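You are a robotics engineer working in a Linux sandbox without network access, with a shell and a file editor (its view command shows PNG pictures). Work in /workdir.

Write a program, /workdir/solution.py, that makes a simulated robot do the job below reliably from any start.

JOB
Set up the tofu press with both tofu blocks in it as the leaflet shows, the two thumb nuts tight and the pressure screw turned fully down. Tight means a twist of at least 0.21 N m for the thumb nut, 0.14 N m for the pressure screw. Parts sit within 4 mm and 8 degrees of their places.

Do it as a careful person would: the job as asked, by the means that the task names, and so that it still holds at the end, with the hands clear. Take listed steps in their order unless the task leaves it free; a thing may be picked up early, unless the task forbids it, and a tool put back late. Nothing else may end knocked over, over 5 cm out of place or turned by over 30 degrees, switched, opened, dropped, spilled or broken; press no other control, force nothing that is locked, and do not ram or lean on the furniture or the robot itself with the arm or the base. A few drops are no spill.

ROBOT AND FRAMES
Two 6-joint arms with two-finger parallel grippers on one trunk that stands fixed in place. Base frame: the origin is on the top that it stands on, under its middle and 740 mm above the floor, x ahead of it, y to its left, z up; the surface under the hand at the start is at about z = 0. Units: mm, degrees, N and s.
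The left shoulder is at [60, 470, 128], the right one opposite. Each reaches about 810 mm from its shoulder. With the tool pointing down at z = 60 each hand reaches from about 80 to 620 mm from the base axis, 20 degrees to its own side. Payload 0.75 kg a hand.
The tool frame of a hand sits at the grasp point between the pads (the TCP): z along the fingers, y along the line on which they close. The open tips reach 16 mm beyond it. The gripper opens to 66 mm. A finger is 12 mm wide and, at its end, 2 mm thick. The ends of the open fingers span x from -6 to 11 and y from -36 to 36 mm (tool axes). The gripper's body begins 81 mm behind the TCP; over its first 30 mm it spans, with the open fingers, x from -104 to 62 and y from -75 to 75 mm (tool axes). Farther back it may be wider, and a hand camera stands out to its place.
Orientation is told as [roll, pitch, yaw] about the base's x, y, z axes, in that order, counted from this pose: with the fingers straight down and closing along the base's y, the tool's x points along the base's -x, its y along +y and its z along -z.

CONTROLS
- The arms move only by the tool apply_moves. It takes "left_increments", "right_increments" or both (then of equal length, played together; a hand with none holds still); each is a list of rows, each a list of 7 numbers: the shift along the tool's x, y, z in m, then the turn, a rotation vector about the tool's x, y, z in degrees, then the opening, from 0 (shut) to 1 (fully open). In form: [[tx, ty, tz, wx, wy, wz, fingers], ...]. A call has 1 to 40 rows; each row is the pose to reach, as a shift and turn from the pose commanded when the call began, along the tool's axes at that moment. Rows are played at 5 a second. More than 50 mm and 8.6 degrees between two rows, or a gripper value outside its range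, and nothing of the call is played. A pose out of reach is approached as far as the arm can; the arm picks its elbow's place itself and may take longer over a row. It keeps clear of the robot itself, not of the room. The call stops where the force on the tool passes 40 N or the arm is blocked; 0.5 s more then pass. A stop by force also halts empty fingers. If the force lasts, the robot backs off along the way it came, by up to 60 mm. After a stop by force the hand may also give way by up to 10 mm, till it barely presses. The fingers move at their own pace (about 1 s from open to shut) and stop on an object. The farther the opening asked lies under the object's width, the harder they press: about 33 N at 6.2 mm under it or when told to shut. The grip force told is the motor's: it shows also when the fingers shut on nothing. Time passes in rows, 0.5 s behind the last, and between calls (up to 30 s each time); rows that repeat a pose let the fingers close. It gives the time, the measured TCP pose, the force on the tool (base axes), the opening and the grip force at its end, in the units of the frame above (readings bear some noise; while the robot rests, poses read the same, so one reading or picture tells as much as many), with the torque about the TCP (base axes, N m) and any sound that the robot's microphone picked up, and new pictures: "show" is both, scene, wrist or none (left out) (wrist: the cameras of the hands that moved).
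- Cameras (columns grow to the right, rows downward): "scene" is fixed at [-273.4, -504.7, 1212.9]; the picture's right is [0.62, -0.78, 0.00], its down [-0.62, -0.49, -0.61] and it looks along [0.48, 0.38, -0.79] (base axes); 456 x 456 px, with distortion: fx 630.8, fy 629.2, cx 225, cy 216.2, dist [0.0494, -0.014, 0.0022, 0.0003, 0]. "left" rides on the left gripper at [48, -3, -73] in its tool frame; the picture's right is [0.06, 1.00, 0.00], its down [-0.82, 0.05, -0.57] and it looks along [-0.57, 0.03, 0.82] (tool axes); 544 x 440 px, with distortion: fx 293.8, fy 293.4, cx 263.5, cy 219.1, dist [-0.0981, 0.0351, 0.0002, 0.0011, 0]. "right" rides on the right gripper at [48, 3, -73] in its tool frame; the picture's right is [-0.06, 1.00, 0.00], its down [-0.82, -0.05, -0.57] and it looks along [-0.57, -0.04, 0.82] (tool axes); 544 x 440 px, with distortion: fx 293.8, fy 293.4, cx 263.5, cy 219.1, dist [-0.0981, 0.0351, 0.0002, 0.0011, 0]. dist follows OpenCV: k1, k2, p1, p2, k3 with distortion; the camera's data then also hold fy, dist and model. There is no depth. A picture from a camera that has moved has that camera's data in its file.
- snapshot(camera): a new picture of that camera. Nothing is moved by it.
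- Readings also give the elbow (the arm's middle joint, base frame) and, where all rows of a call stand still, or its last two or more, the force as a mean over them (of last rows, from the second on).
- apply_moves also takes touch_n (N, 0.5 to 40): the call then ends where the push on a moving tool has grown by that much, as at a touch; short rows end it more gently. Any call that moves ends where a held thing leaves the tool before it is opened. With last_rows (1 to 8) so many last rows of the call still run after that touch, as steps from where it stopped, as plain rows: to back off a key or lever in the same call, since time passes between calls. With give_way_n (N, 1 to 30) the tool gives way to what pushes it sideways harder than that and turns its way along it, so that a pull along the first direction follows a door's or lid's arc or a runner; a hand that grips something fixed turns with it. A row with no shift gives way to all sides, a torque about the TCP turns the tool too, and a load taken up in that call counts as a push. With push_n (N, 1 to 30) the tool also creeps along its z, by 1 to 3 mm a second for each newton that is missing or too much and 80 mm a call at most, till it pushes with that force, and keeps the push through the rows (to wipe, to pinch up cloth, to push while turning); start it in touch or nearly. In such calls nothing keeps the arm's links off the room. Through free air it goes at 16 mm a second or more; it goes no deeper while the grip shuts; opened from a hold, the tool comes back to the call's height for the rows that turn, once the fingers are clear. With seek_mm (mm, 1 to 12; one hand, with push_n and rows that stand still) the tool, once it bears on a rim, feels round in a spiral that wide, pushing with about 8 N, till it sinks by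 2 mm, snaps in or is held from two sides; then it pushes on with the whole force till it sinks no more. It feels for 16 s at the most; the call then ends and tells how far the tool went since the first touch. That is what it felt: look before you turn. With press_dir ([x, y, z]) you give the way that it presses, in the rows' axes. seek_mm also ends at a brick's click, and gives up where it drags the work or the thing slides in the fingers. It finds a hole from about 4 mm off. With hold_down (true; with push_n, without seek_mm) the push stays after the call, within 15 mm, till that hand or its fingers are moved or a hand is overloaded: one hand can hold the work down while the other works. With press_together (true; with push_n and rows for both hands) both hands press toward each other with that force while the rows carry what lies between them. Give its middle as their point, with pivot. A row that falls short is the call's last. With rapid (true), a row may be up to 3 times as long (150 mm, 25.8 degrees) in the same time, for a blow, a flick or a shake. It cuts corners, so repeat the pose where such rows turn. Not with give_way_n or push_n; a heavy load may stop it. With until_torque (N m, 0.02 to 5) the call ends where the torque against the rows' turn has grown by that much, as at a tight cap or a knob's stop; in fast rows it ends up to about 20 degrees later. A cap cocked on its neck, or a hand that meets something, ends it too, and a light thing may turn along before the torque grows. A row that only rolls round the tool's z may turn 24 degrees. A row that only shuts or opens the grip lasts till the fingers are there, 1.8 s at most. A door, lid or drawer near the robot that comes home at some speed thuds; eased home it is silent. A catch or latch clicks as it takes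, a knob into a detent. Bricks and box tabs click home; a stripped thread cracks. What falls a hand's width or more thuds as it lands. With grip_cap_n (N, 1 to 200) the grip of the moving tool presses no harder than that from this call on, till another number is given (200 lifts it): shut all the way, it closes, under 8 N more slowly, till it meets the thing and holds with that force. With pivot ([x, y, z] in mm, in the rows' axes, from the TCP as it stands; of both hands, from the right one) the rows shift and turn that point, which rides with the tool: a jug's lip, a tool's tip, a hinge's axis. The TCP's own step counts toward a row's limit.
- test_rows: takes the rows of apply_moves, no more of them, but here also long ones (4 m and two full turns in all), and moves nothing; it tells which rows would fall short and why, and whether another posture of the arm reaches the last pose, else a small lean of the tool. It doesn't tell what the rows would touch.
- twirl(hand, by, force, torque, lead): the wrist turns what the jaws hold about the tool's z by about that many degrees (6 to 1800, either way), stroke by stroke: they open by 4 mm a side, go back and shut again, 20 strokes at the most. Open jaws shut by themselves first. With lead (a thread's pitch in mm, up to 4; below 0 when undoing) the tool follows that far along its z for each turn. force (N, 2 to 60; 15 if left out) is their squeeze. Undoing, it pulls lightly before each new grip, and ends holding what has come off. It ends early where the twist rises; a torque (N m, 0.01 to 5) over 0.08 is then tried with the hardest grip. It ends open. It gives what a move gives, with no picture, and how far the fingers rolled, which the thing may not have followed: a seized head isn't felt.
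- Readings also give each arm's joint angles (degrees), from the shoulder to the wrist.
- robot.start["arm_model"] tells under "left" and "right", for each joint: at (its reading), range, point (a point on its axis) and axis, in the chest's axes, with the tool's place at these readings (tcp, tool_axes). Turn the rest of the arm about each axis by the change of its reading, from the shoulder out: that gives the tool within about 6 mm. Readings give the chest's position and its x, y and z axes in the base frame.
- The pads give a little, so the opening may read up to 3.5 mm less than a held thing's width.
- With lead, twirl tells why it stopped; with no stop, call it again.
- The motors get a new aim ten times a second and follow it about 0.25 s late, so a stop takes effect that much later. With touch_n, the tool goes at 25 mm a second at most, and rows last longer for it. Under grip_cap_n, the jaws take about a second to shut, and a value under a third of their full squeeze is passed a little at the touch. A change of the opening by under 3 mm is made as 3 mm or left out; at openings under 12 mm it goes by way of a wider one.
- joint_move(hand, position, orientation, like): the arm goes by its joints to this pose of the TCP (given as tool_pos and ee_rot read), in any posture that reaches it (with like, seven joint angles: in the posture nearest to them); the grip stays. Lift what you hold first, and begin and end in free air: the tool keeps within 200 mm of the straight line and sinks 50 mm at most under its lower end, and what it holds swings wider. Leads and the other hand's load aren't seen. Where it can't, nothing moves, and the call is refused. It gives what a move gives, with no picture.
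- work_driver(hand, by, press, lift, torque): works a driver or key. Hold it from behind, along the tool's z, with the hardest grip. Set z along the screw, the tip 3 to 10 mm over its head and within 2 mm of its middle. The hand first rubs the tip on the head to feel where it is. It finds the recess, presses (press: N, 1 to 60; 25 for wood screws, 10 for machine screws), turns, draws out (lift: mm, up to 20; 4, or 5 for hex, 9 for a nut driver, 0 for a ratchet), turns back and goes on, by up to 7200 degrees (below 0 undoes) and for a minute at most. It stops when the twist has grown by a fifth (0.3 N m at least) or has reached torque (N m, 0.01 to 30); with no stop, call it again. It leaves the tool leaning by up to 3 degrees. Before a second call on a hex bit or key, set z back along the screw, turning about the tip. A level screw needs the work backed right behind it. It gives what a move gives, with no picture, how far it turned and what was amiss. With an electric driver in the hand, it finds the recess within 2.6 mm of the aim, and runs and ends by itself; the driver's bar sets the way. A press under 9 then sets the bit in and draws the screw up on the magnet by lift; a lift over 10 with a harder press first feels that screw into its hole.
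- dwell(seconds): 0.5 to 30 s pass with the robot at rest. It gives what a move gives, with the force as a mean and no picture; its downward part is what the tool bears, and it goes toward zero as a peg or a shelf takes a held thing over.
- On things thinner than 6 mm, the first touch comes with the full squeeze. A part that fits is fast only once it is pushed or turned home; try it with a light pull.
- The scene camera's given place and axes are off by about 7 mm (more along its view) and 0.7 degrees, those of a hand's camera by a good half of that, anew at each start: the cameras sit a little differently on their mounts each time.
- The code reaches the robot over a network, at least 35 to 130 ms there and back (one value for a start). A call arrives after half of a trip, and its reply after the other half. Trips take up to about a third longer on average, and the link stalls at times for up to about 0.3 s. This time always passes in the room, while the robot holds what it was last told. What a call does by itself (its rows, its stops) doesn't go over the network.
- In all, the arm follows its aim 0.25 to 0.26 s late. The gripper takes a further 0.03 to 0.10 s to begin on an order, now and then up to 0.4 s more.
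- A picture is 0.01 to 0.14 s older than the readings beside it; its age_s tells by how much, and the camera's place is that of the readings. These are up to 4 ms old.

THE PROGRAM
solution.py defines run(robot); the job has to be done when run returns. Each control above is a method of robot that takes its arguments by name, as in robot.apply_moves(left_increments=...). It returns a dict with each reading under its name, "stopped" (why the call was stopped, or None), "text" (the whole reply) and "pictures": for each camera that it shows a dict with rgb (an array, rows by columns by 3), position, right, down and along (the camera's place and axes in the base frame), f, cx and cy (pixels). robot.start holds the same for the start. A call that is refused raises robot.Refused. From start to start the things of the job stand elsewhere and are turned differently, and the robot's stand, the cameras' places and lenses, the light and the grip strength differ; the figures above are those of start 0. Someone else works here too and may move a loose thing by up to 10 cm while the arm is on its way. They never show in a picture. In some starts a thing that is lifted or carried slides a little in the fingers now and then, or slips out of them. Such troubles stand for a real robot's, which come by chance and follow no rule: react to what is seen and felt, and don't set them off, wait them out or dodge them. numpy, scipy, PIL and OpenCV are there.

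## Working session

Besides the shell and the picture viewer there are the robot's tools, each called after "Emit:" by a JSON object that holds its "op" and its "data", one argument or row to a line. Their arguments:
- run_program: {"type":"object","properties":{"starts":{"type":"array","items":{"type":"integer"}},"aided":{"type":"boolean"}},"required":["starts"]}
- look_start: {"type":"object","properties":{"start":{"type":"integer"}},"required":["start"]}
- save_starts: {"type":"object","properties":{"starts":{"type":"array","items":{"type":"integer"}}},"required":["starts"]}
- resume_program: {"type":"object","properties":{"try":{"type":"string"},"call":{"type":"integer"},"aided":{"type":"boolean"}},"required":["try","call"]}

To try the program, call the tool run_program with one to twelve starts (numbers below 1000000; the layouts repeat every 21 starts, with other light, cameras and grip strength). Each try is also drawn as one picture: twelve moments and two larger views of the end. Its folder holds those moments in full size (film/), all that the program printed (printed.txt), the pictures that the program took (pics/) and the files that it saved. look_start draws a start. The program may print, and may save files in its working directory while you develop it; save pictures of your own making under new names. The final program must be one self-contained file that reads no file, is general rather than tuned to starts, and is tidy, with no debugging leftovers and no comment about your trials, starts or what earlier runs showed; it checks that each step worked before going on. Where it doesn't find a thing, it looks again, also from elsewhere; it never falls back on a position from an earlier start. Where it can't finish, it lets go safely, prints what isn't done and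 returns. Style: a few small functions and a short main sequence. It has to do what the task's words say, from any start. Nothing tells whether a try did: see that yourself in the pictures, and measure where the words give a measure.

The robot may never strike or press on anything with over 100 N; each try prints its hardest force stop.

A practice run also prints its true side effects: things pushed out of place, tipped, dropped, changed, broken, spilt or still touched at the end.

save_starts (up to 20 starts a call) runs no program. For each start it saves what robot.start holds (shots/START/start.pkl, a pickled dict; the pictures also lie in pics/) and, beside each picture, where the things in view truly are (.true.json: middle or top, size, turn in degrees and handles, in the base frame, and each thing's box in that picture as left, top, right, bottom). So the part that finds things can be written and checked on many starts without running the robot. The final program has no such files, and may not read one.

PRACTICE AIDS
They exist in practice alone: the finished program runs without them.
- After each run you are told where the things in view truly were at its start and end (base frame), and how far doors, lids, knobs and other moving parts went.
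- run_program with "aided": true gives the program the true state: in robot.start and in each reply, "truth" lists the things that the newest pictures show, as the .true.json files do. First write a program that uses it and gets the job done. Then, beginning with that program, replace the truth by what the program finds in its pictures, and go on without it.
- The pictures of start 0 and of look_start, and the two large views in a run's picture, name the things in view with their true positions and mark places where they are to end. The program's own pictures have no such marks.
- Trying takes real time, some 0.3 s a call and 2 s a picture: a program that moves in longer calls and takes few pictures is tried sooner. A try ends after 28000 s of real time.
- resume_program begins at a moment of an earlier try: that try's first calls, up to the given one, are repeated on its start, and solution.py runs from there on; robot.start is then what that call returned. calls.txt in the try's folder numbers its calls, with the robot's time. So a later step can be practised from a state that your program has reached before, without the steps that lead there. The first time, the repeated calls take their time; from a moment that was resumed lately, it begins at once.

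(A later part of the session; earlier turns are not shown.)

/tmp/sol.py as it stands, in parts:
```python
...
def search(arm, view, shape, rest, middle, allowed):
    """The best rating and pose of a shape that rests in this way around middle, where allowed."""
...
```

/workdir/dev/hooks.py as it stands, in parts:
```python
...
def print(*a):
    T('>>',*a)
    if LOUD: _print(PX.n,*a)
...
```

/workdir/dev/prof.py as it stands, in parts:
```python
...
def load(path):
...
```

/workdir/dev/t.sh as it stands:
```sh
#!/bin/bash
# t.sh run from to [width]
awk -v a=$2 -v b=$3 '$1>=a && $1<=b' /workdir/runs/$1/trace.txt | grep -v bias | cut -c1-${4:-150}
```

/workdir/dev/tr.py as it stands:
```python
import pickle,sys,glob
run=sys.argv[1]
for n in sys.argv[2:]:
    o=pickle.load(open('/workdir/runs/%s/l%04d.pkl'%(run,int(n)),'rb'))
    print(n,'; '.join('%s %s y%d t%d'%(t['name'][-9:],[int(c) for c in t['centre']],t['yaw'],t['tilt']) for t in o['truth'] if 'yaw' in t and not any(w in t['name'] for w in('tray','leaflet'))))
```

View /workdir/dev/m1.png

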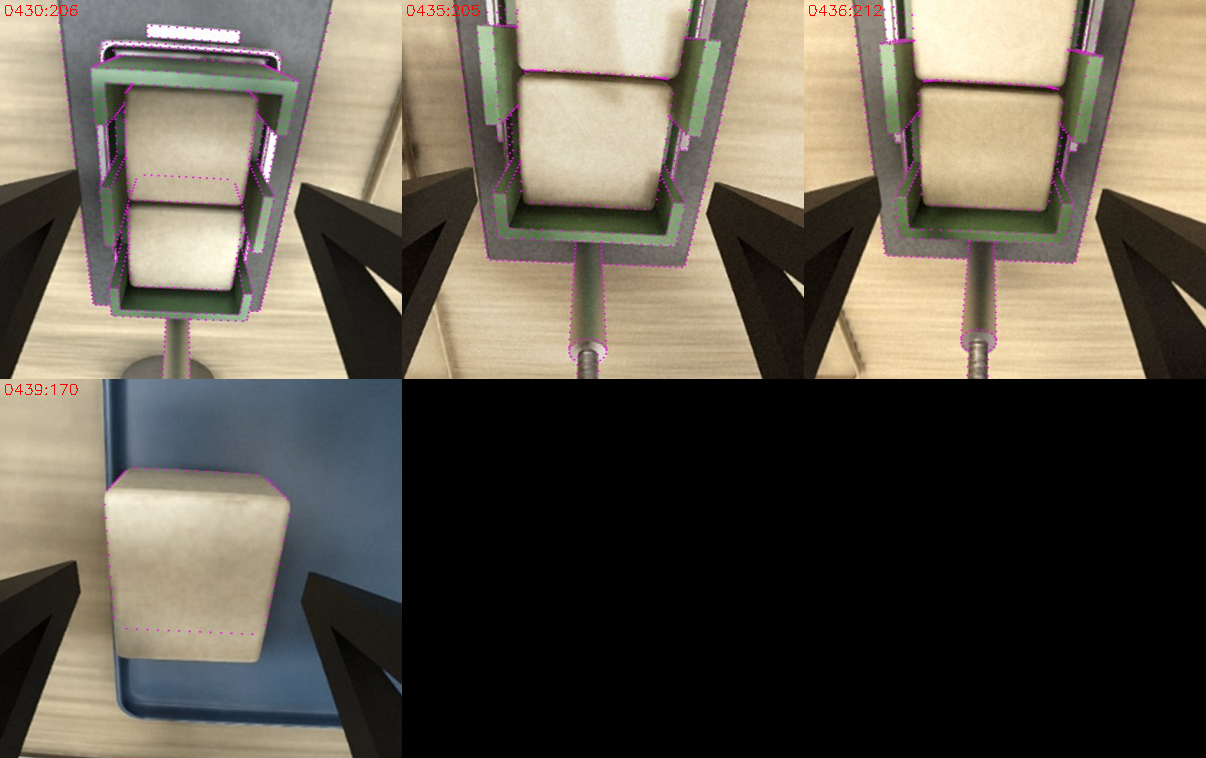

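```bash
cd /workdir; dev/t.sh 043_start9 50 180 | grep -E "TOFU|obs tofu|>> " | cut -c1-140; python3 dev/tr.py 043_start9 167 | cut -c1-230
```

```text
50    search TOFU 0.88 [446.4 335.    4.9]
50    obs tofu block True r0.88 s0.97/66 shift [-0.4 -0.   0.4 -0.  -0.   0.5] at [446.2 334.7   5.3]
50    search TOFU 0.69 [407.5 166.4   3.5]
73 >> lowered drip pan 15 [ 0.1 -0.8 15.2] [-0.1 -0.   0. ]
79 >> lowered drip pan 3 [ 1.1 -0.5  3.8] [ 0.2  0.1 -0. ]
80 >> lowered drip pan 0.0 [ 0.5  0.1 -0.8] [0.3 0.2 0.1]
85 >> off drip pan [ 0.2  0.6  0.6 -0.   0.2  0.1]
85 >> == step 2 mold
109 >> lowered mold 21 [ 0.3 -0.1 20.2] [-0.2  0.1 -0. ]
113 >> lowered mold 9 [0.1 0.2 9.1] [-0.2  0.8  0.1]
117 >> lowered mold 0.0 [ 0.  -0.5  0.8] [-0.3  0.4  0.1]
122 >> off mold [ 0.1  0.4  0.6  0.2 -0.  -0.3]
122 >> == step 3 first tofu block
125    obs tofu block True r0.94 s1.00/66 shift [ 0.2  0.2 -0.1 -0.   0.   0.2] at [444.8 335.1   5. ]
127    obs tofu block True r0.90 s1.00/66 shift [-0.   0.  -0.1 -0.   0.   0. ] at [444.8 335.1   4.9]
137    obs tofu block True r0.77 s0.91/50 shift [-0.2  0.1 -0.   0.2 -0.2  0.3] at [444.6 335.4  42.8]
140    obs tofu block True r0.74 s0.89/49 r0.72 s0.87/50 shift [ 0.  -0.  -0.   0.  -0.2 -0.1] at [214.  -11.6 129.4]
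144 >> lowered tofu block 60 [-0.2  0.5 60.7] [-0.4 -0.1  0.3]
145    obs tofu block True r0.82 s0.98/49 shift [ 0.   0.   0.   0.  -0.1  0. ] at [212.8 -11.1  95.5]
149 >> lowered tofu block 48 [-0.3  0.2 48.4] [-0.3 -0.2 -0. ]
158 >> lowered tofu block 8 [-0.6 -0.2  8. ] [-0.3 -0.3 -0. ]
163    obs tofu block True r0.85 s0.93/40 shift [ 0.4 -0.4 -1.4  0.   0.  -0.2] at [213.6 -11.9  33.6]
163 >> off tofu block [ 0.4 -0.4 -1.4  0.   0.  -0.2]
163 >> == step 4 second tofu block
165    search TOFU 0.74 [409.2 169.3   2.9]
165    obs tofu block True r0.73 s0.74/38 r0.71 s0.74/38 r0.74 s0.82/38 shift [-0.5 -0.2  0.1  0.  -0.  -3.7] at [408.8 169.    3. ]
168    obs tofu block True r0.59 s0.56/66 r0.60 s0.50/66 r0.66 s0.81/66 shift [ -6.7   4.8 -13.5   0.    0.4  -1.1] at [401.8 173.4 -10.5]
170    obs tofu block True r0.71 s0.61/66 r0.70 s0.62/66 r0.71 s0.80/66 shift [ 0.3 -0.7  4.7  0.   0.4  0.2] at [402.2 172.7  -5.8]
177 >> second tofu block: the fingers shut to 42 mm on the tofu blockTraceback (most recent call last):
  File "/workdir/dev/tr.py", line 4, in <module>
    o=pickle.load(open('/workdir/runs/%s/l%04d.pkl'%(run,int(n)),'rb'))
                  ~~~~^^^^^^^^^^^^^^^^^^^^^^^^^^^^^^^^^^^^^^^^^^^^^^^^
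FileNotFoundError: [Errno 2] No such file or directory: '/workdir/runs/043_start9/l0167.pkl'
```

```bash
cd /workdir; dev/t.sh 043_start2 522 533 190; echo; dev/t.sh 043_start7 408 424 170; echo;  dev/t.sh 043_start13 636 646 190; echo; dev/t.sh 043_start4 440 470 170
```

```text
522 apply r [337.  -24.4 152.2] F [ 0.3 -2.4  7.3] M 0.4 op 25.0 19.7 
523 apply r [336.9 -24.4 152.3] F [ 0.2 -2.9  6.3] M 0.41 op 25.0 19.6 
524 apply r [336.8 -23.9 152.3] F [-0.2 -3.3  5.7] M 0.27 op 24.5 18.2 
525 apply r [336.6 -23.9 152.4] F [ -6.1 -11.2   2.5] M 0.38 op 24.5 18.4 
526 apply r [336.5 -23.9 152.5] F [ 0.1 -1.2  9.5] M 0.37 op 24.5 18.2 
527 apply r [336.3 -23.8 152.7] F [ 0.6 -0.7  8.3] M 0.31 op 24.2 17.8 
528 apply r [336.1 -24.2 152.8] F [ 0.1 -1.2  9.4] M 0.37 op 24.0 17.5 
529 apply r [337.6 -23.4 151.4] F [-0.1 -0.9 -0.9] M -0.01 op 0.0 17.4  stopped in row 1 (right hand): the held thing left the tool; the commanded pose is now the measured one
529 >> first nut: the right arm was stopped: stopped in row 1 (right hand): the held thing left the tool; the commanded pose is now the measured one
530 apply l [259.7 422.3 259.4] F [ 1.2 -0.1  0.6] M -0.02 op 65.5 0.0 
531 apply r [337.4 -23.7 151.5] F [-2.6 -5.1 -2. ] M -0.03 op 12.0 0.2 
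532 apply r [338. -22. 197.] F [-3.8 -6.9 -2.1] M -0.06 op 12.0 0.1 
533 test every row is in reach

408 apply r [335.1  -7.3 163. ] F [ 7.  10.4  1.9] M 0.0 op 37.9 0.0 
409 apply r [336.3  -6.2 185.2] F [2.2 2.9 1. ] M -0.01 op 37.9 0.1 
410 test every row is in reach
411 apply r [336.5 -10.3 188.7] F [ 7.6 11.7  4.3] M -0.06 op 37.9 0.0 
412 apply r [336.5 -10.4 188.8] F [ 7.5 11.7  3.6] M -0.06 op 37.9 0.0 
413 apply r [336.7 -10.6 176.9] F [ 7.1 12.7  3.4] M -0.08 op 47.9 0.1 
414 apply r [336.8 -12.  177.1] F [-3.1 -3.9 -3.4] M -0.07 op 47.9 0.0 
415    obs base True r0.65 s0.85/237 r0.66 s0.85/247 shift [-0.   2.9  0.  -0.  -0.   2.9] at [239.2  -5.5   0.1]
415    obs cross bar True r0.66 s0.74/65 r0.66 s0.97/65 shift [ 0.  -0.   0.1 -0.   0.1  0.1] at [240.8  -4.  113.7]
415    obs thumb nut True r0.88 s0.97/58 shift [-0.3 -0.5  1.   0.  -0.1 25.3] at [332.5   1.4 140.4]
416 apply r [339.   -2.2 176. ] F [ -6.6 -10.7  -3.6] M 0.05 op 47.9 0.1 
417 apply r [337.5  -1.6 175.1] F [5.4 6.7 3.6] M -0.08 op 47.9 0.1 
417    glide False [ -0.4  -0.6 -14.8] [-0.3 -0.3  0.1]
418 apply r [337.3  -2.7 170.1] F [1.3 1.4 0.1] M -0.1 op 27.2 14.8 {'grip_cap_n': 16}
419 apply r [337.3  -2.7 170.1] F [ 0.2  0.2 -0.6] M -0.01 op 27.2 15.4 
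419 >> regrip [-0.2 -0.5  7. ]
420 apply r [336.6  -3.2 174.1] F [-4.3 -8.4 -3.3] M 0.0 op 0.0 25.4 {'until_torque': 0.12} stopped in row 6 (right hand): the held thing left the tool; the commanded pos
420 >> first nut: the right arm was stopped: stopped in row 6 (right hand): the held thing left the tool; the commanded pose is now the measured one
421 apply l [262.2 423.6 259.4] F [ 0.1 -0.3  0.1] M 0.0 op 65.6 0.1 
422 apply r [336.4  -3.4 174.2] F [-4.2 -7.1 -2.6] M 0.0 op 12.1 0.0 
423 apply r [332.1 -12.1 211.6] F [-2.3 -3.1  0. ] M 0.05 op 12.1 0.1 
423 >> first nut: the right arm has no way to reach there
424 apply l [262.2 423.6 259.4] F [ 0.5 -0.5 -0.6] M 0.01 op 65.6 0.1 

636 apply r [136.3 -21.  154.4] F [-2.5 -4.4  2.8] M 0.1 op 22.4 27.4 
637 apply r [135.8 -21.  154.5] F [-2.3 -4.7  3. ] M 0.11 op 22.1 26.3 
638 apply r [135.2 -20.8 154.3] F [-2.5 -4.9  3.9] M 0.14 op 21.8 31.1 
639 apply r [134.8 -20.9 154.6] F [-4.4 -5.6 -4.4] M 0.15 op 21.1 29.2 
640 apply r [134.  -20.8 154.6] F [-2.4 -8.8  6.6] M 0.22 op 20.5 27.9 
641 apply r [133.5 -20.4 154.6] F [ -3.2 -10.2  -1. ] M 0.15 op 20.1 32.9 
642 apply r [133.1 -20.4 154.6] F [ -4.  -10.3   3.5] M 0.28 op 20.1 32.3 
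643 apply r [130.2 -19.6 154.2] F [-0.1 -1.7 -0.4] M 0.01 op 0.0 25.7  stopped in row 1 (right hand): the held thing left the tool; the commanded pose is now the measured one
643 >> second nut: the right arm was stopped: stopped in row 1 (right hand): the held thing left the tool; the commanded pose is now the measured one
644 apply l [254.  425.7 263. ] F [-0.8  0.   0.1] M 0.0 op 66.0 0.1 
645 apply r [129.9 -19.5 154.3] F [-0.5 -1.4 -0.6] M -0.06 op 11.9 0.1 
646 apply r [131.5 -19.3 206.6] F [-1.3 -6.1 -3. ] M -0.03 op 11.9 0.0 

440 apply r [144.   -7.  158.1] F [1.  0.8 1.6] M 0.01 op 21.4 33.0 
440    glide True [-0.1  0.2 -0.4] [-0.  -0.1  0.1]
440 >> lowered washer 18.5 [ 0.1 -0.2 18.9] [ 0.  -0.1 -0.1]
441    obs base True r0.67 s0.92/127 shift [-0.  -0.1 -0.  -0.  -0.   0. ] at [241.9 -15.9  -1.2]
441    obs cross bar True r0.64 s0.86/115 r0.64 s0.86/115 shift [ 0.  0. -0.  0. -0.  0.] at [241.9 -15.2 112.1]
441    obs washer True r0.55 s0.70/36 r0.77 s0.97/36 shift [-0.  0.  0. -0. -0. -0.] at [149.8 -11.3 146.7]
442 apply r [144.5  -6.6 152.3] F [-0.5  2.2  5. ] M 0.04 op 21.4 33.1 
443 apply r [144.3  -6.7 152. ] F [1.1 1.7 9.6] M 0.03 op 21.4 33.4 
444 apply r [143.5  -6.9 146.9] F [-0.3  0.   2.8] M 0.02 op 21.4 33.5 
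445 apply r [144.   -7.2 144.4] F [-0.6 -1.3  2.3] M 0.05 op 21.4 33.4 
445    glide True [-0.1  0.5  1. ] [-0.  -0.2  0.1]
445 >> lowered washer 6.5 [ 0.1 -0.5  5.5] [ 0.1 -0.2 -0.1]
446 apply r [143.7  -7.  143.3] F [-0.5 -3.   3.8] M -0.02 op 21.4 33.3 
446    glide True [ 0.2  0.3 -0.4] [-0.  -0.2  0.1]
446 >> lowered washer 4 [-0.2 -0.3  4.4] [ 0.1 -0.2 -0.1]
447 apply r [143.7  -6.6 143.1] F [-0.2  2.3  1.4] M 0.0 op 34.3 0.1 
448 apply r [143.7  -6.7 143.1] F [0.1 2.1 0.9] M 0.0 op 34.3 0.1 
449 apply r [143.7  -5.7 185.1] F [-0.3 -6.5 -2.9] M 0.04 op 34.3 0.0 
450 apply r [143.6  -5.5 185.2] F [-0.9 -3.  -0.6] M 0.05 op 66.0 0.1 
451    obs base True r0.70 s0.88/142 r0.69 s0.90/143 shift [-0.1  0.   0.   0.   0.  -0. ] at [242.  -15.9  -1.2]
451    obs cross bar True r0.76 s0.94/160 shift [ 0. -0.  0. -0.  0.  0.] at [242.  -15.2 112.1]
451    obs washer True r0.86 s0.98/44 shift [-0.8  0.4  0.6  0.  -0.1 -0. ] at [149.4 -11.8 128.3]
451 >> off washer [-0.8  0.4  0.6  0.  -0.1 -0. ]
451 >> == step 9 first nut
452 test every row is in reach
453 apply r [ 347.3 -395.    88.9] F [0.3 1.7 2. ] M -0.06 op 66.0 0.1 
454    obs thumb nut True r0.82 s1.00/60 shift [ 0.1 -0.  -0.   0.  -0.   0.6] at [ 342.  -398.6    2.9]
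454    obs pressure screw True r0.69 s0.65/93 r0.67 s0.74/93 r0.68 s0.75/94 shift [-0.2  0.1  0.  -0.1 -0.1 -0.1] at [ 432.4 -380.3   23.6]
454    obs screw holder True r0.86 s0.97/109 shift [-0.   0.  -0.1  0.   0.  -0. ] at [ 384.5 -364.3    3.2]
455 apply r [ 341.9 -396.6   47.5] F [0.5 1.1 2.6] M -0.01 op 50.0 0.2 
456    obs thumb nut True r0.83 s0.96/60 shift [ 0.  -0.1 -0.1 -0.  -0.   0.4] at [ 341.9 -398.6    2.9]
456    obs pressure screw True r0.64 s0.66/83 r0.66 s0.71/84 r0.65 s0.78/86 shift [ 0.   0.1  0.  -0.   0.1  0.6] at [ 432.3 -380.3   23.7]
456    obs screw holder True r0.82 s1.00/93 shift [ 0.  0.  0. -0.  0. -0.] at [ 384.5 -364.3    3.3]
457 apply r [ 343.1 -394.6   43.5] F [ 1.1 -0.1  2.6] M -0.02 op 44.0 0.0 
458 apply r [ 342.6 -395.8   37.9] F [ 0.4 -0.5  2.6] M 0.0 op 44.0 0.1 
459 apply r [ 343.7 -395.4   33.9] F [ 0.4 -0.4  2.3] M 0.02 op 44.0 0.0 
460 apply r [ 342.6 -396.3   29.2] F [ 1.1 -0.3  2.5] M -0.05 op 44.0 0.1 
461 apply r [ 343.  -395.8   28.2] F [-1.7 -0.2  8.7] M -0.07 op 44.2 0.4 
462 apply r [ 343.1 -395.8   28. ] F [-5.8 -1.5 25.6] M -0.19 op 44.0 0.1 
463 apply r [ 343.2 -395.8   27.9] F [-10.1  -2.4  34.5] M -0.19 op 43.9 0.0 
463    glide False [ 0.1  0.3 -3.8] [ 0.   0.9 -0.1]
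464 apply r [ 345.6 -400.1   28.4] F [-3.3  3.6  4.7] M -0.03 op 31.7 0.1 {'grip_cap_n': 200} stopped in row 1 (right hand): the force on the tool passed its limit at 40 
464 >> first nut: the right arm was stopped: stopped in row 1 (right hand): the force on the tool passed its limit at 40 N (the readings are from after the stop); the com
465 apply l [251.8 426.6 260.2] F [ 0.3  0.8 -0.2] M 0.03 op 66.0 0.0 
466 apply r [ 345.4 -400.6   28.4] F [-1.9 -0.3 -0.4] M -0.02 op 43.6 0.1 
467 apply r [ 346.8 -400.5   81.1] F [-0.4 -0.3 -3.4] M 0.03 op 43.6 0.1 
468 test every row is in reach
469 apply r [ 344.3 -394.5   85.8] F [-2.8 -2.4 -1. ] M 0.05 op 65.6 0.0 
470    obs thumb nut True r0.41 r0.50 s0.42/60 r0.80 s0.94/58 shift [ 0.5 -5.3 -0.5 -0.  -0.1  5.6] at [ 345.2 -402.7    2.4]
470    obs pressure screw True r0.65 s0.65/92 r0.65 s0.79/90 r0.68 s0.77/96 shift [-0.   0.   0.  -0.  -0.1  0.5] at [ 432.3 -380.3   23.8]
470    obs screw holder True r0.87 s0.98/113 shift [ 0.  0. -0. -0.  0.  0.] at [ 384.5 -364.4    3.2]
```

```bash
cd /workdir; dev/t.sh 043_start13 596 636 150 | cut -c1-135; echo; dev/t.sh 043_start2 500 522 135;
```

```text
596 apply r [140.1 -18.3 154.5] F [ 0.  -2.9  0.2] M 0.04 op 28.7 14.8 {'grip_cap_n': 16}
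597 apply r [140.1 -18.3 154.5] F [ 0.3 -4.6  1.8] M 0.02 op 28.7 14.7 
597 >> regrip [-0.7 -0.3  2.7]
598 apply r [140.9 -16.6 154. ] F [-0.9  3.8  2.8] M 0.09 op 27.4 14.8 {'until_torque': 0.12}
599 apply r [140.5 -16.6 153.9] F [-0.3  2.3  1.6] M -0.01 op 48.2 0.0 
600 apply r [143.8 -16.7 174.5] F [ 0.6  0.  -2.8] M 0.03 op 48.2 0.0 
601 apply r [144.2 -15.1 177.5] F [0.9 8.2 1.2] M -0.04 op 48.2 0.0 
602    obs base True r0.60 s0.95/58 shift [-0.1  0.1  0.  -0.   0.  -0.1] at [234.9 -19.9   0.5]
602    obs cross bar True r0.72 s0.96/124 shift [ 0. -0.  0.  0.  0.  0.] at [236.2 -20.3 114. ]
602    obs thumb nut True r0.89 s0.89/60 r0.89 s0.94/60 shift [ -0.7  -0.3  -1.2   0.1  -0.1 -12.8] at [143.4 -18.7 135.6]
603 apply r [139.3 -19.9 170.5] F [-0.8 -1.1  1. ] M -0.06 op 48.2 0.0 
604 apply r [139.9 -15.7 166.7] F [-1.4  0.2  2.1] M 0.02 op 48.2 0.1 
605 apply r [140.4 -16.2 162.5] F [0.  0.6 2.1] M 0.01 op 48.2 0.0 
606 apply r [140.4 -16.9 159.5] F [-0.2  0.1  1.5] M 0.03 op 48.2 0.1 
607 apply r [140.4 -16.9 156.8] F [-0.2  0.6  2.3] M 0.0 op 48.2 0.1 
607    glide True [-0.   0.5  0.2] [-1.   0.  -0.1]
608 apply r [140.6 -16.7 155. ] F [-0.1 -1.1  1.6] M -0.01 op 28.1 14.0 {'grip_cap_n': 16}
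609 apply r [140.6 -16.7 155. ] F [-0.9 -0.4  2. ] M 0.01 op 28.1 14.6 
609 >> regrip [-0.7 -0.3  1.5]
610 apply r [140.7 -16.  154.3] F [-0.2 -2.8  0.8] M 0.1 op 27.4 15.4 {'until_torque': 0.12}
611 apply r [140.5 -17.1 153.9] F [-0.1 -2.1  0.2] M 0.05 op 48.2 0.0 
612 apply r [144.1 -16.1 173.5] F [ 1.  -0.5 -2.9] M 0.05 op 48.2 0.2 
613 apply r [144.4 -15.8 176.9] F [-0.1 -0.2 -1.9] M -0.01 op 48.2 0.0 
614    obs base True r0.58 s0.99/52 shift [ 0.  -0.3  0.   0.   0.   0. ] at [235.  -20.1   0.5]
614    obs cross bar True r0.72 s0.98/119 shift [-0.  0. -0. -0. -0. -0.] at [236.1 -20.7 114. ]
614    obs thumb nut True r0.88 s0.95/60 shift [-0.7 -0.3 -1.1  0.1 -0.1  2.9] at [143.3 -19.  134.5]
615 apply r [140.8 -16.8 171.6] F [-0.3  0.2  1.5] M 0.03 op 48.2 0.0 
616 apply r [140.8 -17.  167.2] F [-0.7  0.3  2.3] M -0.04 op 48.2 0.1 
617 apply r [139.4 -17.2 161.6] F [-0.1 -2.2 -0.2] M 0.05 op 48.2 0.0 
618 apply r [140.2 -16.4 159. ] F [1.1 1.3 1.8] M 0.01 op 48.2 0.1 
619 apply r [139.9 -16.9 155.7] F [0.5 0.7 1.6] M 0.01 op 48.2 0.0 
619    glide True [0.4 0.2 0.1] [-0.8  0.1  0. ]
620 apply r [140.3 -17.4 155.7] F [-0.2 -3.3  0.4] M 0.01 op 28.4 14.9 {'grip_cap_n': 16}
621 apply r [140.3 -17.4 155.7] F [ 0.  -3.5  0.7] M 0.0 op 28.4 14.5 
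621 >> regrip [-0.7 -0.3  0.5]
622 apply r [141.4 -21.1 155. ] F [-0.3 -6.8  2.8] M -0.28 op 27.1 13.9 {'until_torque': 0.12} stopped in row 8 (right hand): the torqu
623 apply r [141.5 -21.2 155. ] F [-1.  -5.7  3.8] M -0.28 op 26.4 31.6 {'grip_cap_n': 200}
624 apply r [140.8 -21.2 154.2] F [-0.8 -3.8  2.6] M -0.03 op 26.4 31.4 
625 apply r [140.8 -21.3 154.2] F [-0.9 -7.8  1.4] M 0.26 op 26.4 31.1 
626 apply r [140.6 -21.2 154.1] F [ 0.  -1.7  5.4] M 0.28 op 26.4 31.4 
627 apply r [140.5 -21.2 154.1] F [-0.8 -7.6  0.4] M 0.39 op 26.4 31.1 
628 apply r [140.4 -21.2 154.1] F [-0.7 -6.5  0.6] M 0.39 op 26.4 31.6 
629 apply r [140.1 -21.3 153.9] F [-2.2 -5.1 -1.7] M 0.15 op 26.1 31.0 
630 apply r [139.9 -21.5 153.9] F [ -2.2 -11.1  -1.5] M 0.26 op 26.1 30.2 
631 apply r [139.4 -21.5 154.1] F [-1.9 -6.6  5. ] M 0.0 op 25.7 28.5 
632 apply r [139.  -21.4 154.2] F [-1.9 -5.6  4.4] M 0.02 op 25.1 26.9 
633 apply r [137.8 -21.2 154.4] F [-1.6 -3.9  5.1] M 0.01 op 23.8 31.8 
634 apply r [137.5 -21.2 154.5] F [-2.1 -4.4  4.9] M 0.06 op 23.8 30.6 
635 apply r [137.  -21.1 154.5] F [-1.2 -5.   4.5] M 0.07 op 23.4 30.2 
636 apply r [136.3 -21.  154.4] F [-2.5 -4.4  2.8] M 0.1 op 22.4 27.4 

500 apply r [335.  -17.4 155.8] F [6.5 9.  2.8] M 0.01 op 48.2 0.1 
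501 apply r [336.2 -18.1 151.4] F [6.1 9.4 2.1] M -0.03 op 48.2 0.1 
501    glide True [-0.5  0.2  1. ] [ 0.7  0.5 -0. ]
502 apply r [335.9 -17.8 151.4] F [ 4.4  7.9 -0.2] M -0.01 op 28.2 12.8 {'grip_cap_n': 16}
503 apply r [335.9 -17.8 151.4] F [4.3 7.7 0.1] M 0.02 op 28.2 13.0 
503 >> regrip [ 0.7 -0.4  0.1]
504 apply r [338.5 -20.8 151.2] F [-2.7 -7.5  0.2] M -0.1 op 28.2 11.0 {'until_torque': 0.12} stopped in row 5 (right hand): the torque
505 apply r [338.7 -20.8 151.2] F [ 1.6 -0.5  1.2] M -0.12 op 27.8 21.3 {'grip_cap_n': 200}
506 apply r [338.7 -20.8 151.2] F [-0.1 -2.7  1. ] M 0.35 op 27.8 21.3 
507 apply r [338.8 -21.2 151.2] F [ 0.2 -2.5  0.1] M 0.35 op 27.8 21.3 
508 apply r [338.6 -22.  151.2] F [-5.  -8.1 -0.6] M 0.14 op 27.5 20.1 
509 apply r [338.6 -22.2 151.2] F [3.  1.8 6.1] M 0.22 op 27.2 20.9 
510 apply r [338.6 -22.5 151.2] F [2.7 1.9 5.9] M 0.33 op 27.2 21.0 
511 apply r [338.8 -22.8 151.3] F [-1.  -5.1  2.8] M 0.28 op 27.0 19.6 
512 apply r [338.7 -23.1 151.3] F [-1.1 -4.5  3. ] M 0.34 op 27.0 19.4 
513 apply r [338.4 -23.7 151.2] F [ -4.9 -10.5   0.5] M 0.18 op 26.5 19.0 
514 apply r [338.2 -24.2 151.2] F [ -5.6 -10.3   0.9] M 0.15 op 26.2 18.3 
515 apply r [338.  -24.7 151.3] F [ -9.2 -16.5  -0.9] M 0.16 op 26.0 22.3 
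516 apply r [338.  -24.6 151.3] F [-3.1 -5.3  5.4] M 0.28 op 25.8 20.9 
517 apply r [337.9 -24.6 151.5] F [-0.7 -3.3  6.7] M 0.3 op 25.5 20.5 
518 apply r [337.8 -24.5 151.7] F [-3.1 -5.1  4.8] M 0.3 op 25.5 20.0 
519 apply r [337.4 -24.5 151.8] F [-0.9 -3.3  7.4] M 0.3 op 25.2 20.0 
520 apply r [337.3 -24.5 151.9] F [-0.4 -3.   7.4] M 0.34 op 25.0 20.2 
521 apply r [337.2 -24.4 152. ] F [ 0.2 -3.2  5.5] M 0.36 op 25.0 19.8 
522 apply r [337.  -24.4 152.2] F [ 0.3 -2.4  7.3] M 0.4 op 25.0 19.7 
```

```bash
cd /workdir; ls runs/043_start13/v06* runs/043_start2/v05[0-3]* runs/043_start4/v08[0-3]* runs/043_start13/v07[5-9]* | sed 's/.*start//; s/.jpg//' | tr '\n' ' '
```

```text
13/v0602 13/v0614 13/v0651 13/v0681 13/v0752 13/v0754 13/v0756 13/v0758 13/v0760 13/v0762 13/v0764 13/v0766 13/v0768 13/v0770 13/v0772 13/v0774 13/v0777 13/v0779 13/v0786 13/v0788 13/v0795 13/v0797 2/v0537 4/v0800 4/v0830 
```

```bash
cd /workdir; cat > dev/bears.py <<'E'
import sys,glob,re
for d in sorted(sum((glob.glob('/workdir/runs/%s_start*'%a) for a in sys.argv[1:]),[])):
    L=[l for l in open(d+'/trace.txt') if ' apply r' in l]; i=0
    while i<len(L):
        if 'torque grew' in L[i]:
            g=lambda l:re.search(r'M (\S+) op (\S+) (\S+)',l).groups(); s=[]; j=i+1
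            while j<len(L) and 0<float(g(L[j])[1])<41 and float(g(L[j])[2])>5: s.append(g(L[j])); j+=1
            if s: print(d[14:],L[i].split()[0],re.search(r'row (\d+)',L[i]).group(1),'op',s[0][1],s[0][2],'|',' '.join('%d'%(100*float(a[0])) for a in s[1:]),'| op',s[-1][1])
            i=j
        else: i+=1
E
python3 dev/bears.py 043 039
```

```text
039_start3 524 5 op 26.9 31.4 | 40 45 -39 | op 26.9
039_start3 652 7 op 26.9 31.7 | 34 55 -16 | op 26.9
039_start3 798 13 op 38.1 32.1 | 34 101 -28 | op 38.1
043_start1 508 7 op 26.5 32.0 | 10 26 41 26 18 3 3 14 16 13 18 17 19 24 30 34 31 28 27 46 | op 20.9
043_start1 652 8 op 27.3 31.3 | 6 5 19 23 34 45 52 | op 27.0
043_start1 816 13 op 38.4 32.7 | 32 30 49 | op 38.4
043_start13 484 8 op 25.1 30.9 | 12 12 12 16 16 20 24 28 34 37 43 28 44 46 | op 22.1
043_start13 622 8 op 26.4 31.6 | -3 26 28 39 39 15 26 0 2 1 6 7 10 11 14 15 22 15 28 | op 20.1
043_start13 659 3 op 26.7 31.2 | 31 18 26 -7 -4 0 4 5 12 15 20 18 | op 20.1
043_start13 689 3 op 21.8 31.1 | 3 7 6 13 16 | op 19.8
043_start13 713 3 op 26.4 32.2 | 28 35 16 14 -14 -8 -5 0 8 11 4 18 | op 19.5
043_start13 743 3 op 27.7 30.0 | 56 | op 27.7
043_start2 504 5 op 27.8 21.3 | 35 35 14 22 33 28 34 18 15 16 28 30 30 30 34 36 40 41 27 38 37 31 37 | op 24.0
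043_start2 589 2 op 27.2 20.9 | 46 | op 27.2
043_start2 712 6 op 27.5 21.2 | 35 38 35 34 42 35 39 38 38 44 47 | op 28.5
043_start2 855 13 op 38.2 21.6 | 36 32 56 | op 38.2
043_start4 587 5 op 28.4 32.3 | 10 10 12 8 11 16 18 16 16 15 19 18 20 24 24 26 30 28 35 36 41 39 41 47 | op 27.1
043_start4 735 8 op 27.4 32.0 | 28 39 40 44 28 40 28 15 14 19 23 19 28 33 31 34 39 42 21 39 42 32 32 5 | op 17.8
043_start4 777 2 op 28.8 32.2 | 19 17 25 18 10 15 12 13 10 15 20 14 21 27 28 31 44 50 | op 27.0
043_start8 498 6 op 23.2 31.3 | 7 10 9 15 24 11 39 57 | op 21.2
043_start8 631 7 op 26.2 32.1 | 24 33 35 36 21 33 -2 8 1 8 13 10 20 12 18 24 22 26 | op 19.8
043_start8 667 3 op 28.3 31.9 | 34 49 | op 28.3
043_start8 842 13 op 38.4 31.8 | 27 27 28 27 34 32 31 32 68 | op 38.4
```

```bash
cd /workdir; dev/t.sh 043_start4 818 832 150 | cut -c1-140; dev/t.sh 043_start13 750 781 140 | grep -v "apply r.*op 66"; ls runs/043_start4/v08* | tr '\n' ' ' | sed 's/runs.043_start4.//g'
```

```text
818 test right hand would fall short: row 2, 3, 4 (row 2: joint 6 at its end (1 is at the shoulder)
819 test right hand would fall short: row 2, 3, 4 (row 2: joint 6 at its end (1 is at the shoulder)
820 test right hand would fall short: row 2, 3, 4 (row 2: joint 6 at its end (1 is at the shoulder)
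821 test right hand would fall short: row 2, 3, 4 (row 2: joint 6 at its end (1 is at the shoulder)
822 test right hand would fall short: row 2, 3, 4 (row 2: joint 6 at its end (1 is at the shoulder)
823 test right hand would fall short: row 2, 3, 4 (row 2: joint 6 at its end (1 is at the shoulder)
824 test right hand would fall short: row 2, 3, 4 (row 2: joint 6 at its end (1 is at the shoulder)
825 test right hand would fall short: row 2, 3, 4 (row 2: joint 6 at its end (1 is at the shoulder)
826 test right hand would fall short: row 2, 3, 4 (row 2: joint 6 at its end (1 is at the shoulder)
827 test right hand would fall short: row 2, 3, 4 (row 2: joint 6 at its end (1 is at the shoulder)
828 test every row is in reach
829 apply r [ 374.8 -379.2   64.1] F [-1.7 -0.4  9. ] M 0.02 op 65.4 0.0 
830    obs pressure screw True r0.64 s0.79/93 r0.68 s0.90/79 shift [ 0.   0.   0.  -0.   0.1  0.3] at [ 432.3 -380.3   24.2]
830    obs screw holder True r0.87 s0.99/94 shift [-0.  0. -0. -0. -0.  0.] at [ 384.5 -364.5    3.2]
831 apply r [ 389.3 -377.6   62.2] F [ 3.4  1.7 -0.8] M -0.07 op 60.1 0.1  stopped in row 4 (right hand): the force on the tool passed its l
831 >> pressure screw: the right arm was stopped: stopped in row 4 (right hand): the force on the tool passed its limit at 40 N (the reading
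832 apply l [251.8 426.6 260.2] F [ 0.3 -0.9  0.7] M -0.02 op 66.0 0.0 
750 apply r [ 316.6 -294.5  263.8] F [-0.5  1.  -3.1] M 0.09 op 65.7 0.1 
751 apply r [ 316.7 -294.5  264. ] F [ 0.2 -0.3 -2.2] M 0.01 op 65.7 0.2 
752    obs screw holder True r0.86 s0.90/113 shift [-0.1  0.1  0.   0.  -0.   0. ] at [ 384.8 -363.6    3.1]
752    search SCREW 0.59 [572.3 -50.6  20.4]
752    search SCREW 0.51 [ 524.  -170.2   55. ]
753 apply r [ 412.  -270.4  257.7] F [-5.4 -1.8 -3.4] M 0.04 op 65.7 0.1 
754    obs screw holder True r0.80 s1.00/48 shift [ 0. -0.  0.  0. -0. -0.] at [ 384.9 -363.6    3.2]
754    search SCREW 0.58 [ 537.8 -162.2   24.4]
754    search SCREW 0.49 [ 529.1 -166.2   54.9]
755 apply r [ 205.4 -266.1  264. ] F [3.1 2.7 1.1] M 0.04 op 65.7 0.1 
756    obs screw holder True r0.91 s0.96/113 shift [-0.  0.  0. -0. -0.  0.] at [ 384.8 -363.6    3.2]
756    search SCREW 0.66 [319.8   2.6  22.2]
756    search SCREW 0.5 [135.1 -98.9  55.2]
757 apply r [ 360.8 -381.8  258.4] F [-2.4  0.2 -1.5] M 0.03 op 65.7 0.1 
758    obs screw holder True r0.82 s0.99/113 shift [-0.   0.1  0.   0.  -0.   0. ] at [ 384.7 -363.6    3.2]
758    search SCREW 0.6 [ 548.3 -145.4   22.8]
758    search SCREW 0.48 [ 521.1 -170.    53.6]
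759 apply r [ 385.5 -169.1  261. ] F [-5.  -5.4 -3.6] M -0.03 op 65.7 0.1 
760    obs screw holder False r0.18 r0.18 r0.18 shift [ 0.  0.  0.  0.  0. -0.] at [ 384.7 -363.6    3.2]
760    search SCREW 0.64 [517.8 -72.1  23.4]
760    search SCREW 0.5 [513.7  17.8  54.5]
761 apply r [ 138.  -242.1  263.9] F [1.5 3.  2.1] M 0.07 op 65.7 0.0 
762    obs screw holder True r0.70 s0.92/38 shift [ 0.  0. -0. -0. -0. -0.] at [ 384.7 -363.6    3.2]
762    search SCREW 0.69 [ 124.3 -147.8   21.9]
762    search SCREW 0.52 [ 122.2 -168.5   53.1]
763 apply r [252.  -52.9 241.7] F [-2.9 -5.6 -2.3] M 0.04 op 65.7 0.1 
764    obs screw holder False r0.18 r0.18 r0.18 shift [ 0.  0.  0.  0.  0. -0.] at [ 384.7 -363.6    3.2]
764    search SCREW 0.59 [233.6 -59.   24.9]
764    search SCREW 0.48 [527.9 -84.9  54.2]
765 apply r [212.  -59.8 259.6] F [-2.4 -6.  -4.3] M 0.06 op 65.7 0.0 
766    obs screw holder False r0.18 r0.18 r0.18 shift [ 0.  0.  0.  0.  0. -0.] at [ 384.7 -363.6    3.2]
766    search SCREW 0.59 [223.3 -75.   23.3]
766    search SCREW 0.49 [155.1 -28.   54.7]
767 apply r [316.  -41.  235.9] F [0.1 0.3 2.9] M 0.04 op 65.7 0.1 
768    obs screw holder False r0.18 r0.18 r0.18 shift [ 0.  0.  0.  0.  0. -0.] at [ 384.7 -363.6    3.2]
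768    search SCREW 0.66 [555.3 -72.9  24.9]
768    search SCREW 0.49 [570.2  15.1  54.3]
769 apply r [ 353.1 -302.4  203.2] F [4.4 3.1 0.8] M -0.04 op 65.7 0.0 
770    obs screw holder True r0.75 s1.00/43 shift [-0.  0.  0. -0. -0. -0.] at [ 384.7 -363.6    3.2]
770    search SCREW 0.51 [292.9 -14.8  24.3]
770    search SCREW 0.42 [303.1 -54.3  53.8]
771 apply r [ 449.7 -284.7  196.6] F [-6.4 -2.1 -2.4] M 0.03 op 65.7 0.0 
772    obs screw holder True r0.47 r0.59 s0.71/24 r0.47 shift [ 0.  0.  0.  0. -0.  0.] at [ 384.7 -363.6    3.2]
772    search SCREW 0.57 [ 523.6 -144.2   23.4]
772    search SCREW 0.48 [ 520.3 -155.1   54.1]
773 apply r [ 245.4 -258.4  204.7] F [2.2 2.6 0.6] M 0.06 op 65.7 0.0 
774    obs screw holder False r0.18 r0.18 r0.18 shift [-0. -0.  0.  0.  0. -0.] at [ 384.7 -363.6    3.2]
774    search SCREW 0.7 [ 125.  -148.5   21.5]
774    search SCREW 0.48 [ 126.6 -373.5   53.4]
774    obs pressure screw True r0.70 s0.83/96 r0.70 s0.82/96 shift [ 0.6 -0.2 -0.1 -0.5  3.4  0.6] at [ 125.1 -148.6   20.9]
775 test every row is in reach
776 apply r [ 117.5 -120.4   88.6] F [ 0.3 -0.1  1.2] M 0.03 op 65.7 0.0 
777    obs pressure screw True r0.79 s0.82/90 r0.79 s0.94/85 shift [ 1.7  1.2  1.2  0.1 -0.5 -0.1] at [ 124.3 -147.    19.4]
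778 apply r [ 121.1 -111.1   74. ] F [-1.7  5.6 27.6] M 0.28 op 59.7 0.1 
779    obs pressure screw True r0.80 s0.81/67 r0.79 s0.91/68 shift [-0.4  0.1 -0.1 -0.  -0.1  1.9] at [ 124.2 -147.1   19.8]
780 apply r [ 120.6 -114.9   77.7] F [-0.7 13.6 23.7] M 0.19 op 53.8 0.1 
780    glide False [  3.4 -23.5 -48.8] [0.6 3.1 1.1]
780 >> pressure screw: the fingers could not get round the pressure screw
781 apply l [254.  425.7 263. ] F [-0.7  0.1  0.2] M -0.01 op 66.0 0.0 
v0800.jpg v0830.jpg v0864.jpg v0899.jpg 
```

```bash
cd /workdir; ls runs/043_start13/film | head -20; python3 - <<'E'
import pickle,numpy as np,cv2
np.set_printoptions(precision=2,suppress=True)
for r,n in (('13',779),('4',830)):
    o=pickle.load(open('runs/043_start%s/l%04d.pkl'%(r,n),'rb')); print(o['tcp'])
    for p in o['parts']:
        if 'screw' in p[0]: print(p[0],p[1][:3,3],p[1][:3,2])
a=cv2.imread('runs/043_start13/v0779.jpg');b=cv2.imread('runs/043_start4/v0830.jpg');c=cv2.imread('runs/043_start13/v0774.jpg');d=cv2.imread('runs/043_start4/v0470.jpg')
cv2.imwrite('dev/m1.png',cv2.resize(np.vstack([np.hstack([a,b]),np.hstack([c,d])]),None,fx=.7,fy=.7))
E
```

```text
00_0s.png
01_41s.png
02_105s.png
03_151s.png
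04_213s.png
05_301s.png
06_513s.png
07_704s.png
08_866s.png
09_1012s.png
10_1297s.png
11_1472s.png
[[  -0.4    -0.91    0.1   122.18]
 [  -0.9     0.37   -0.22 -115.51]
 [   0.16   -0.17   -0.97   72.93]
 [   0.      0.      0.      1.  ]]
pressure screw [ 124.19 -147.05   19.84] [0.37 0.93 0.  ]
screw holder [ 384.71 -363.59    3.27] [ 0. -0.  1.]
[[   0.1     0.58    0.81  379.58]
 [   0.99   -0.15   -0.02 -378.71]
 [   0.11    0.8    -0.59   67.43]
 [   0.      0.      0.      1.  ]]
pressure screw [ 432.3  -380.28   24.13] [-0.32 -0.95  0.04]
screw holder [ 384.54 -364.45    3.21] [-0. -0.  1.]
```

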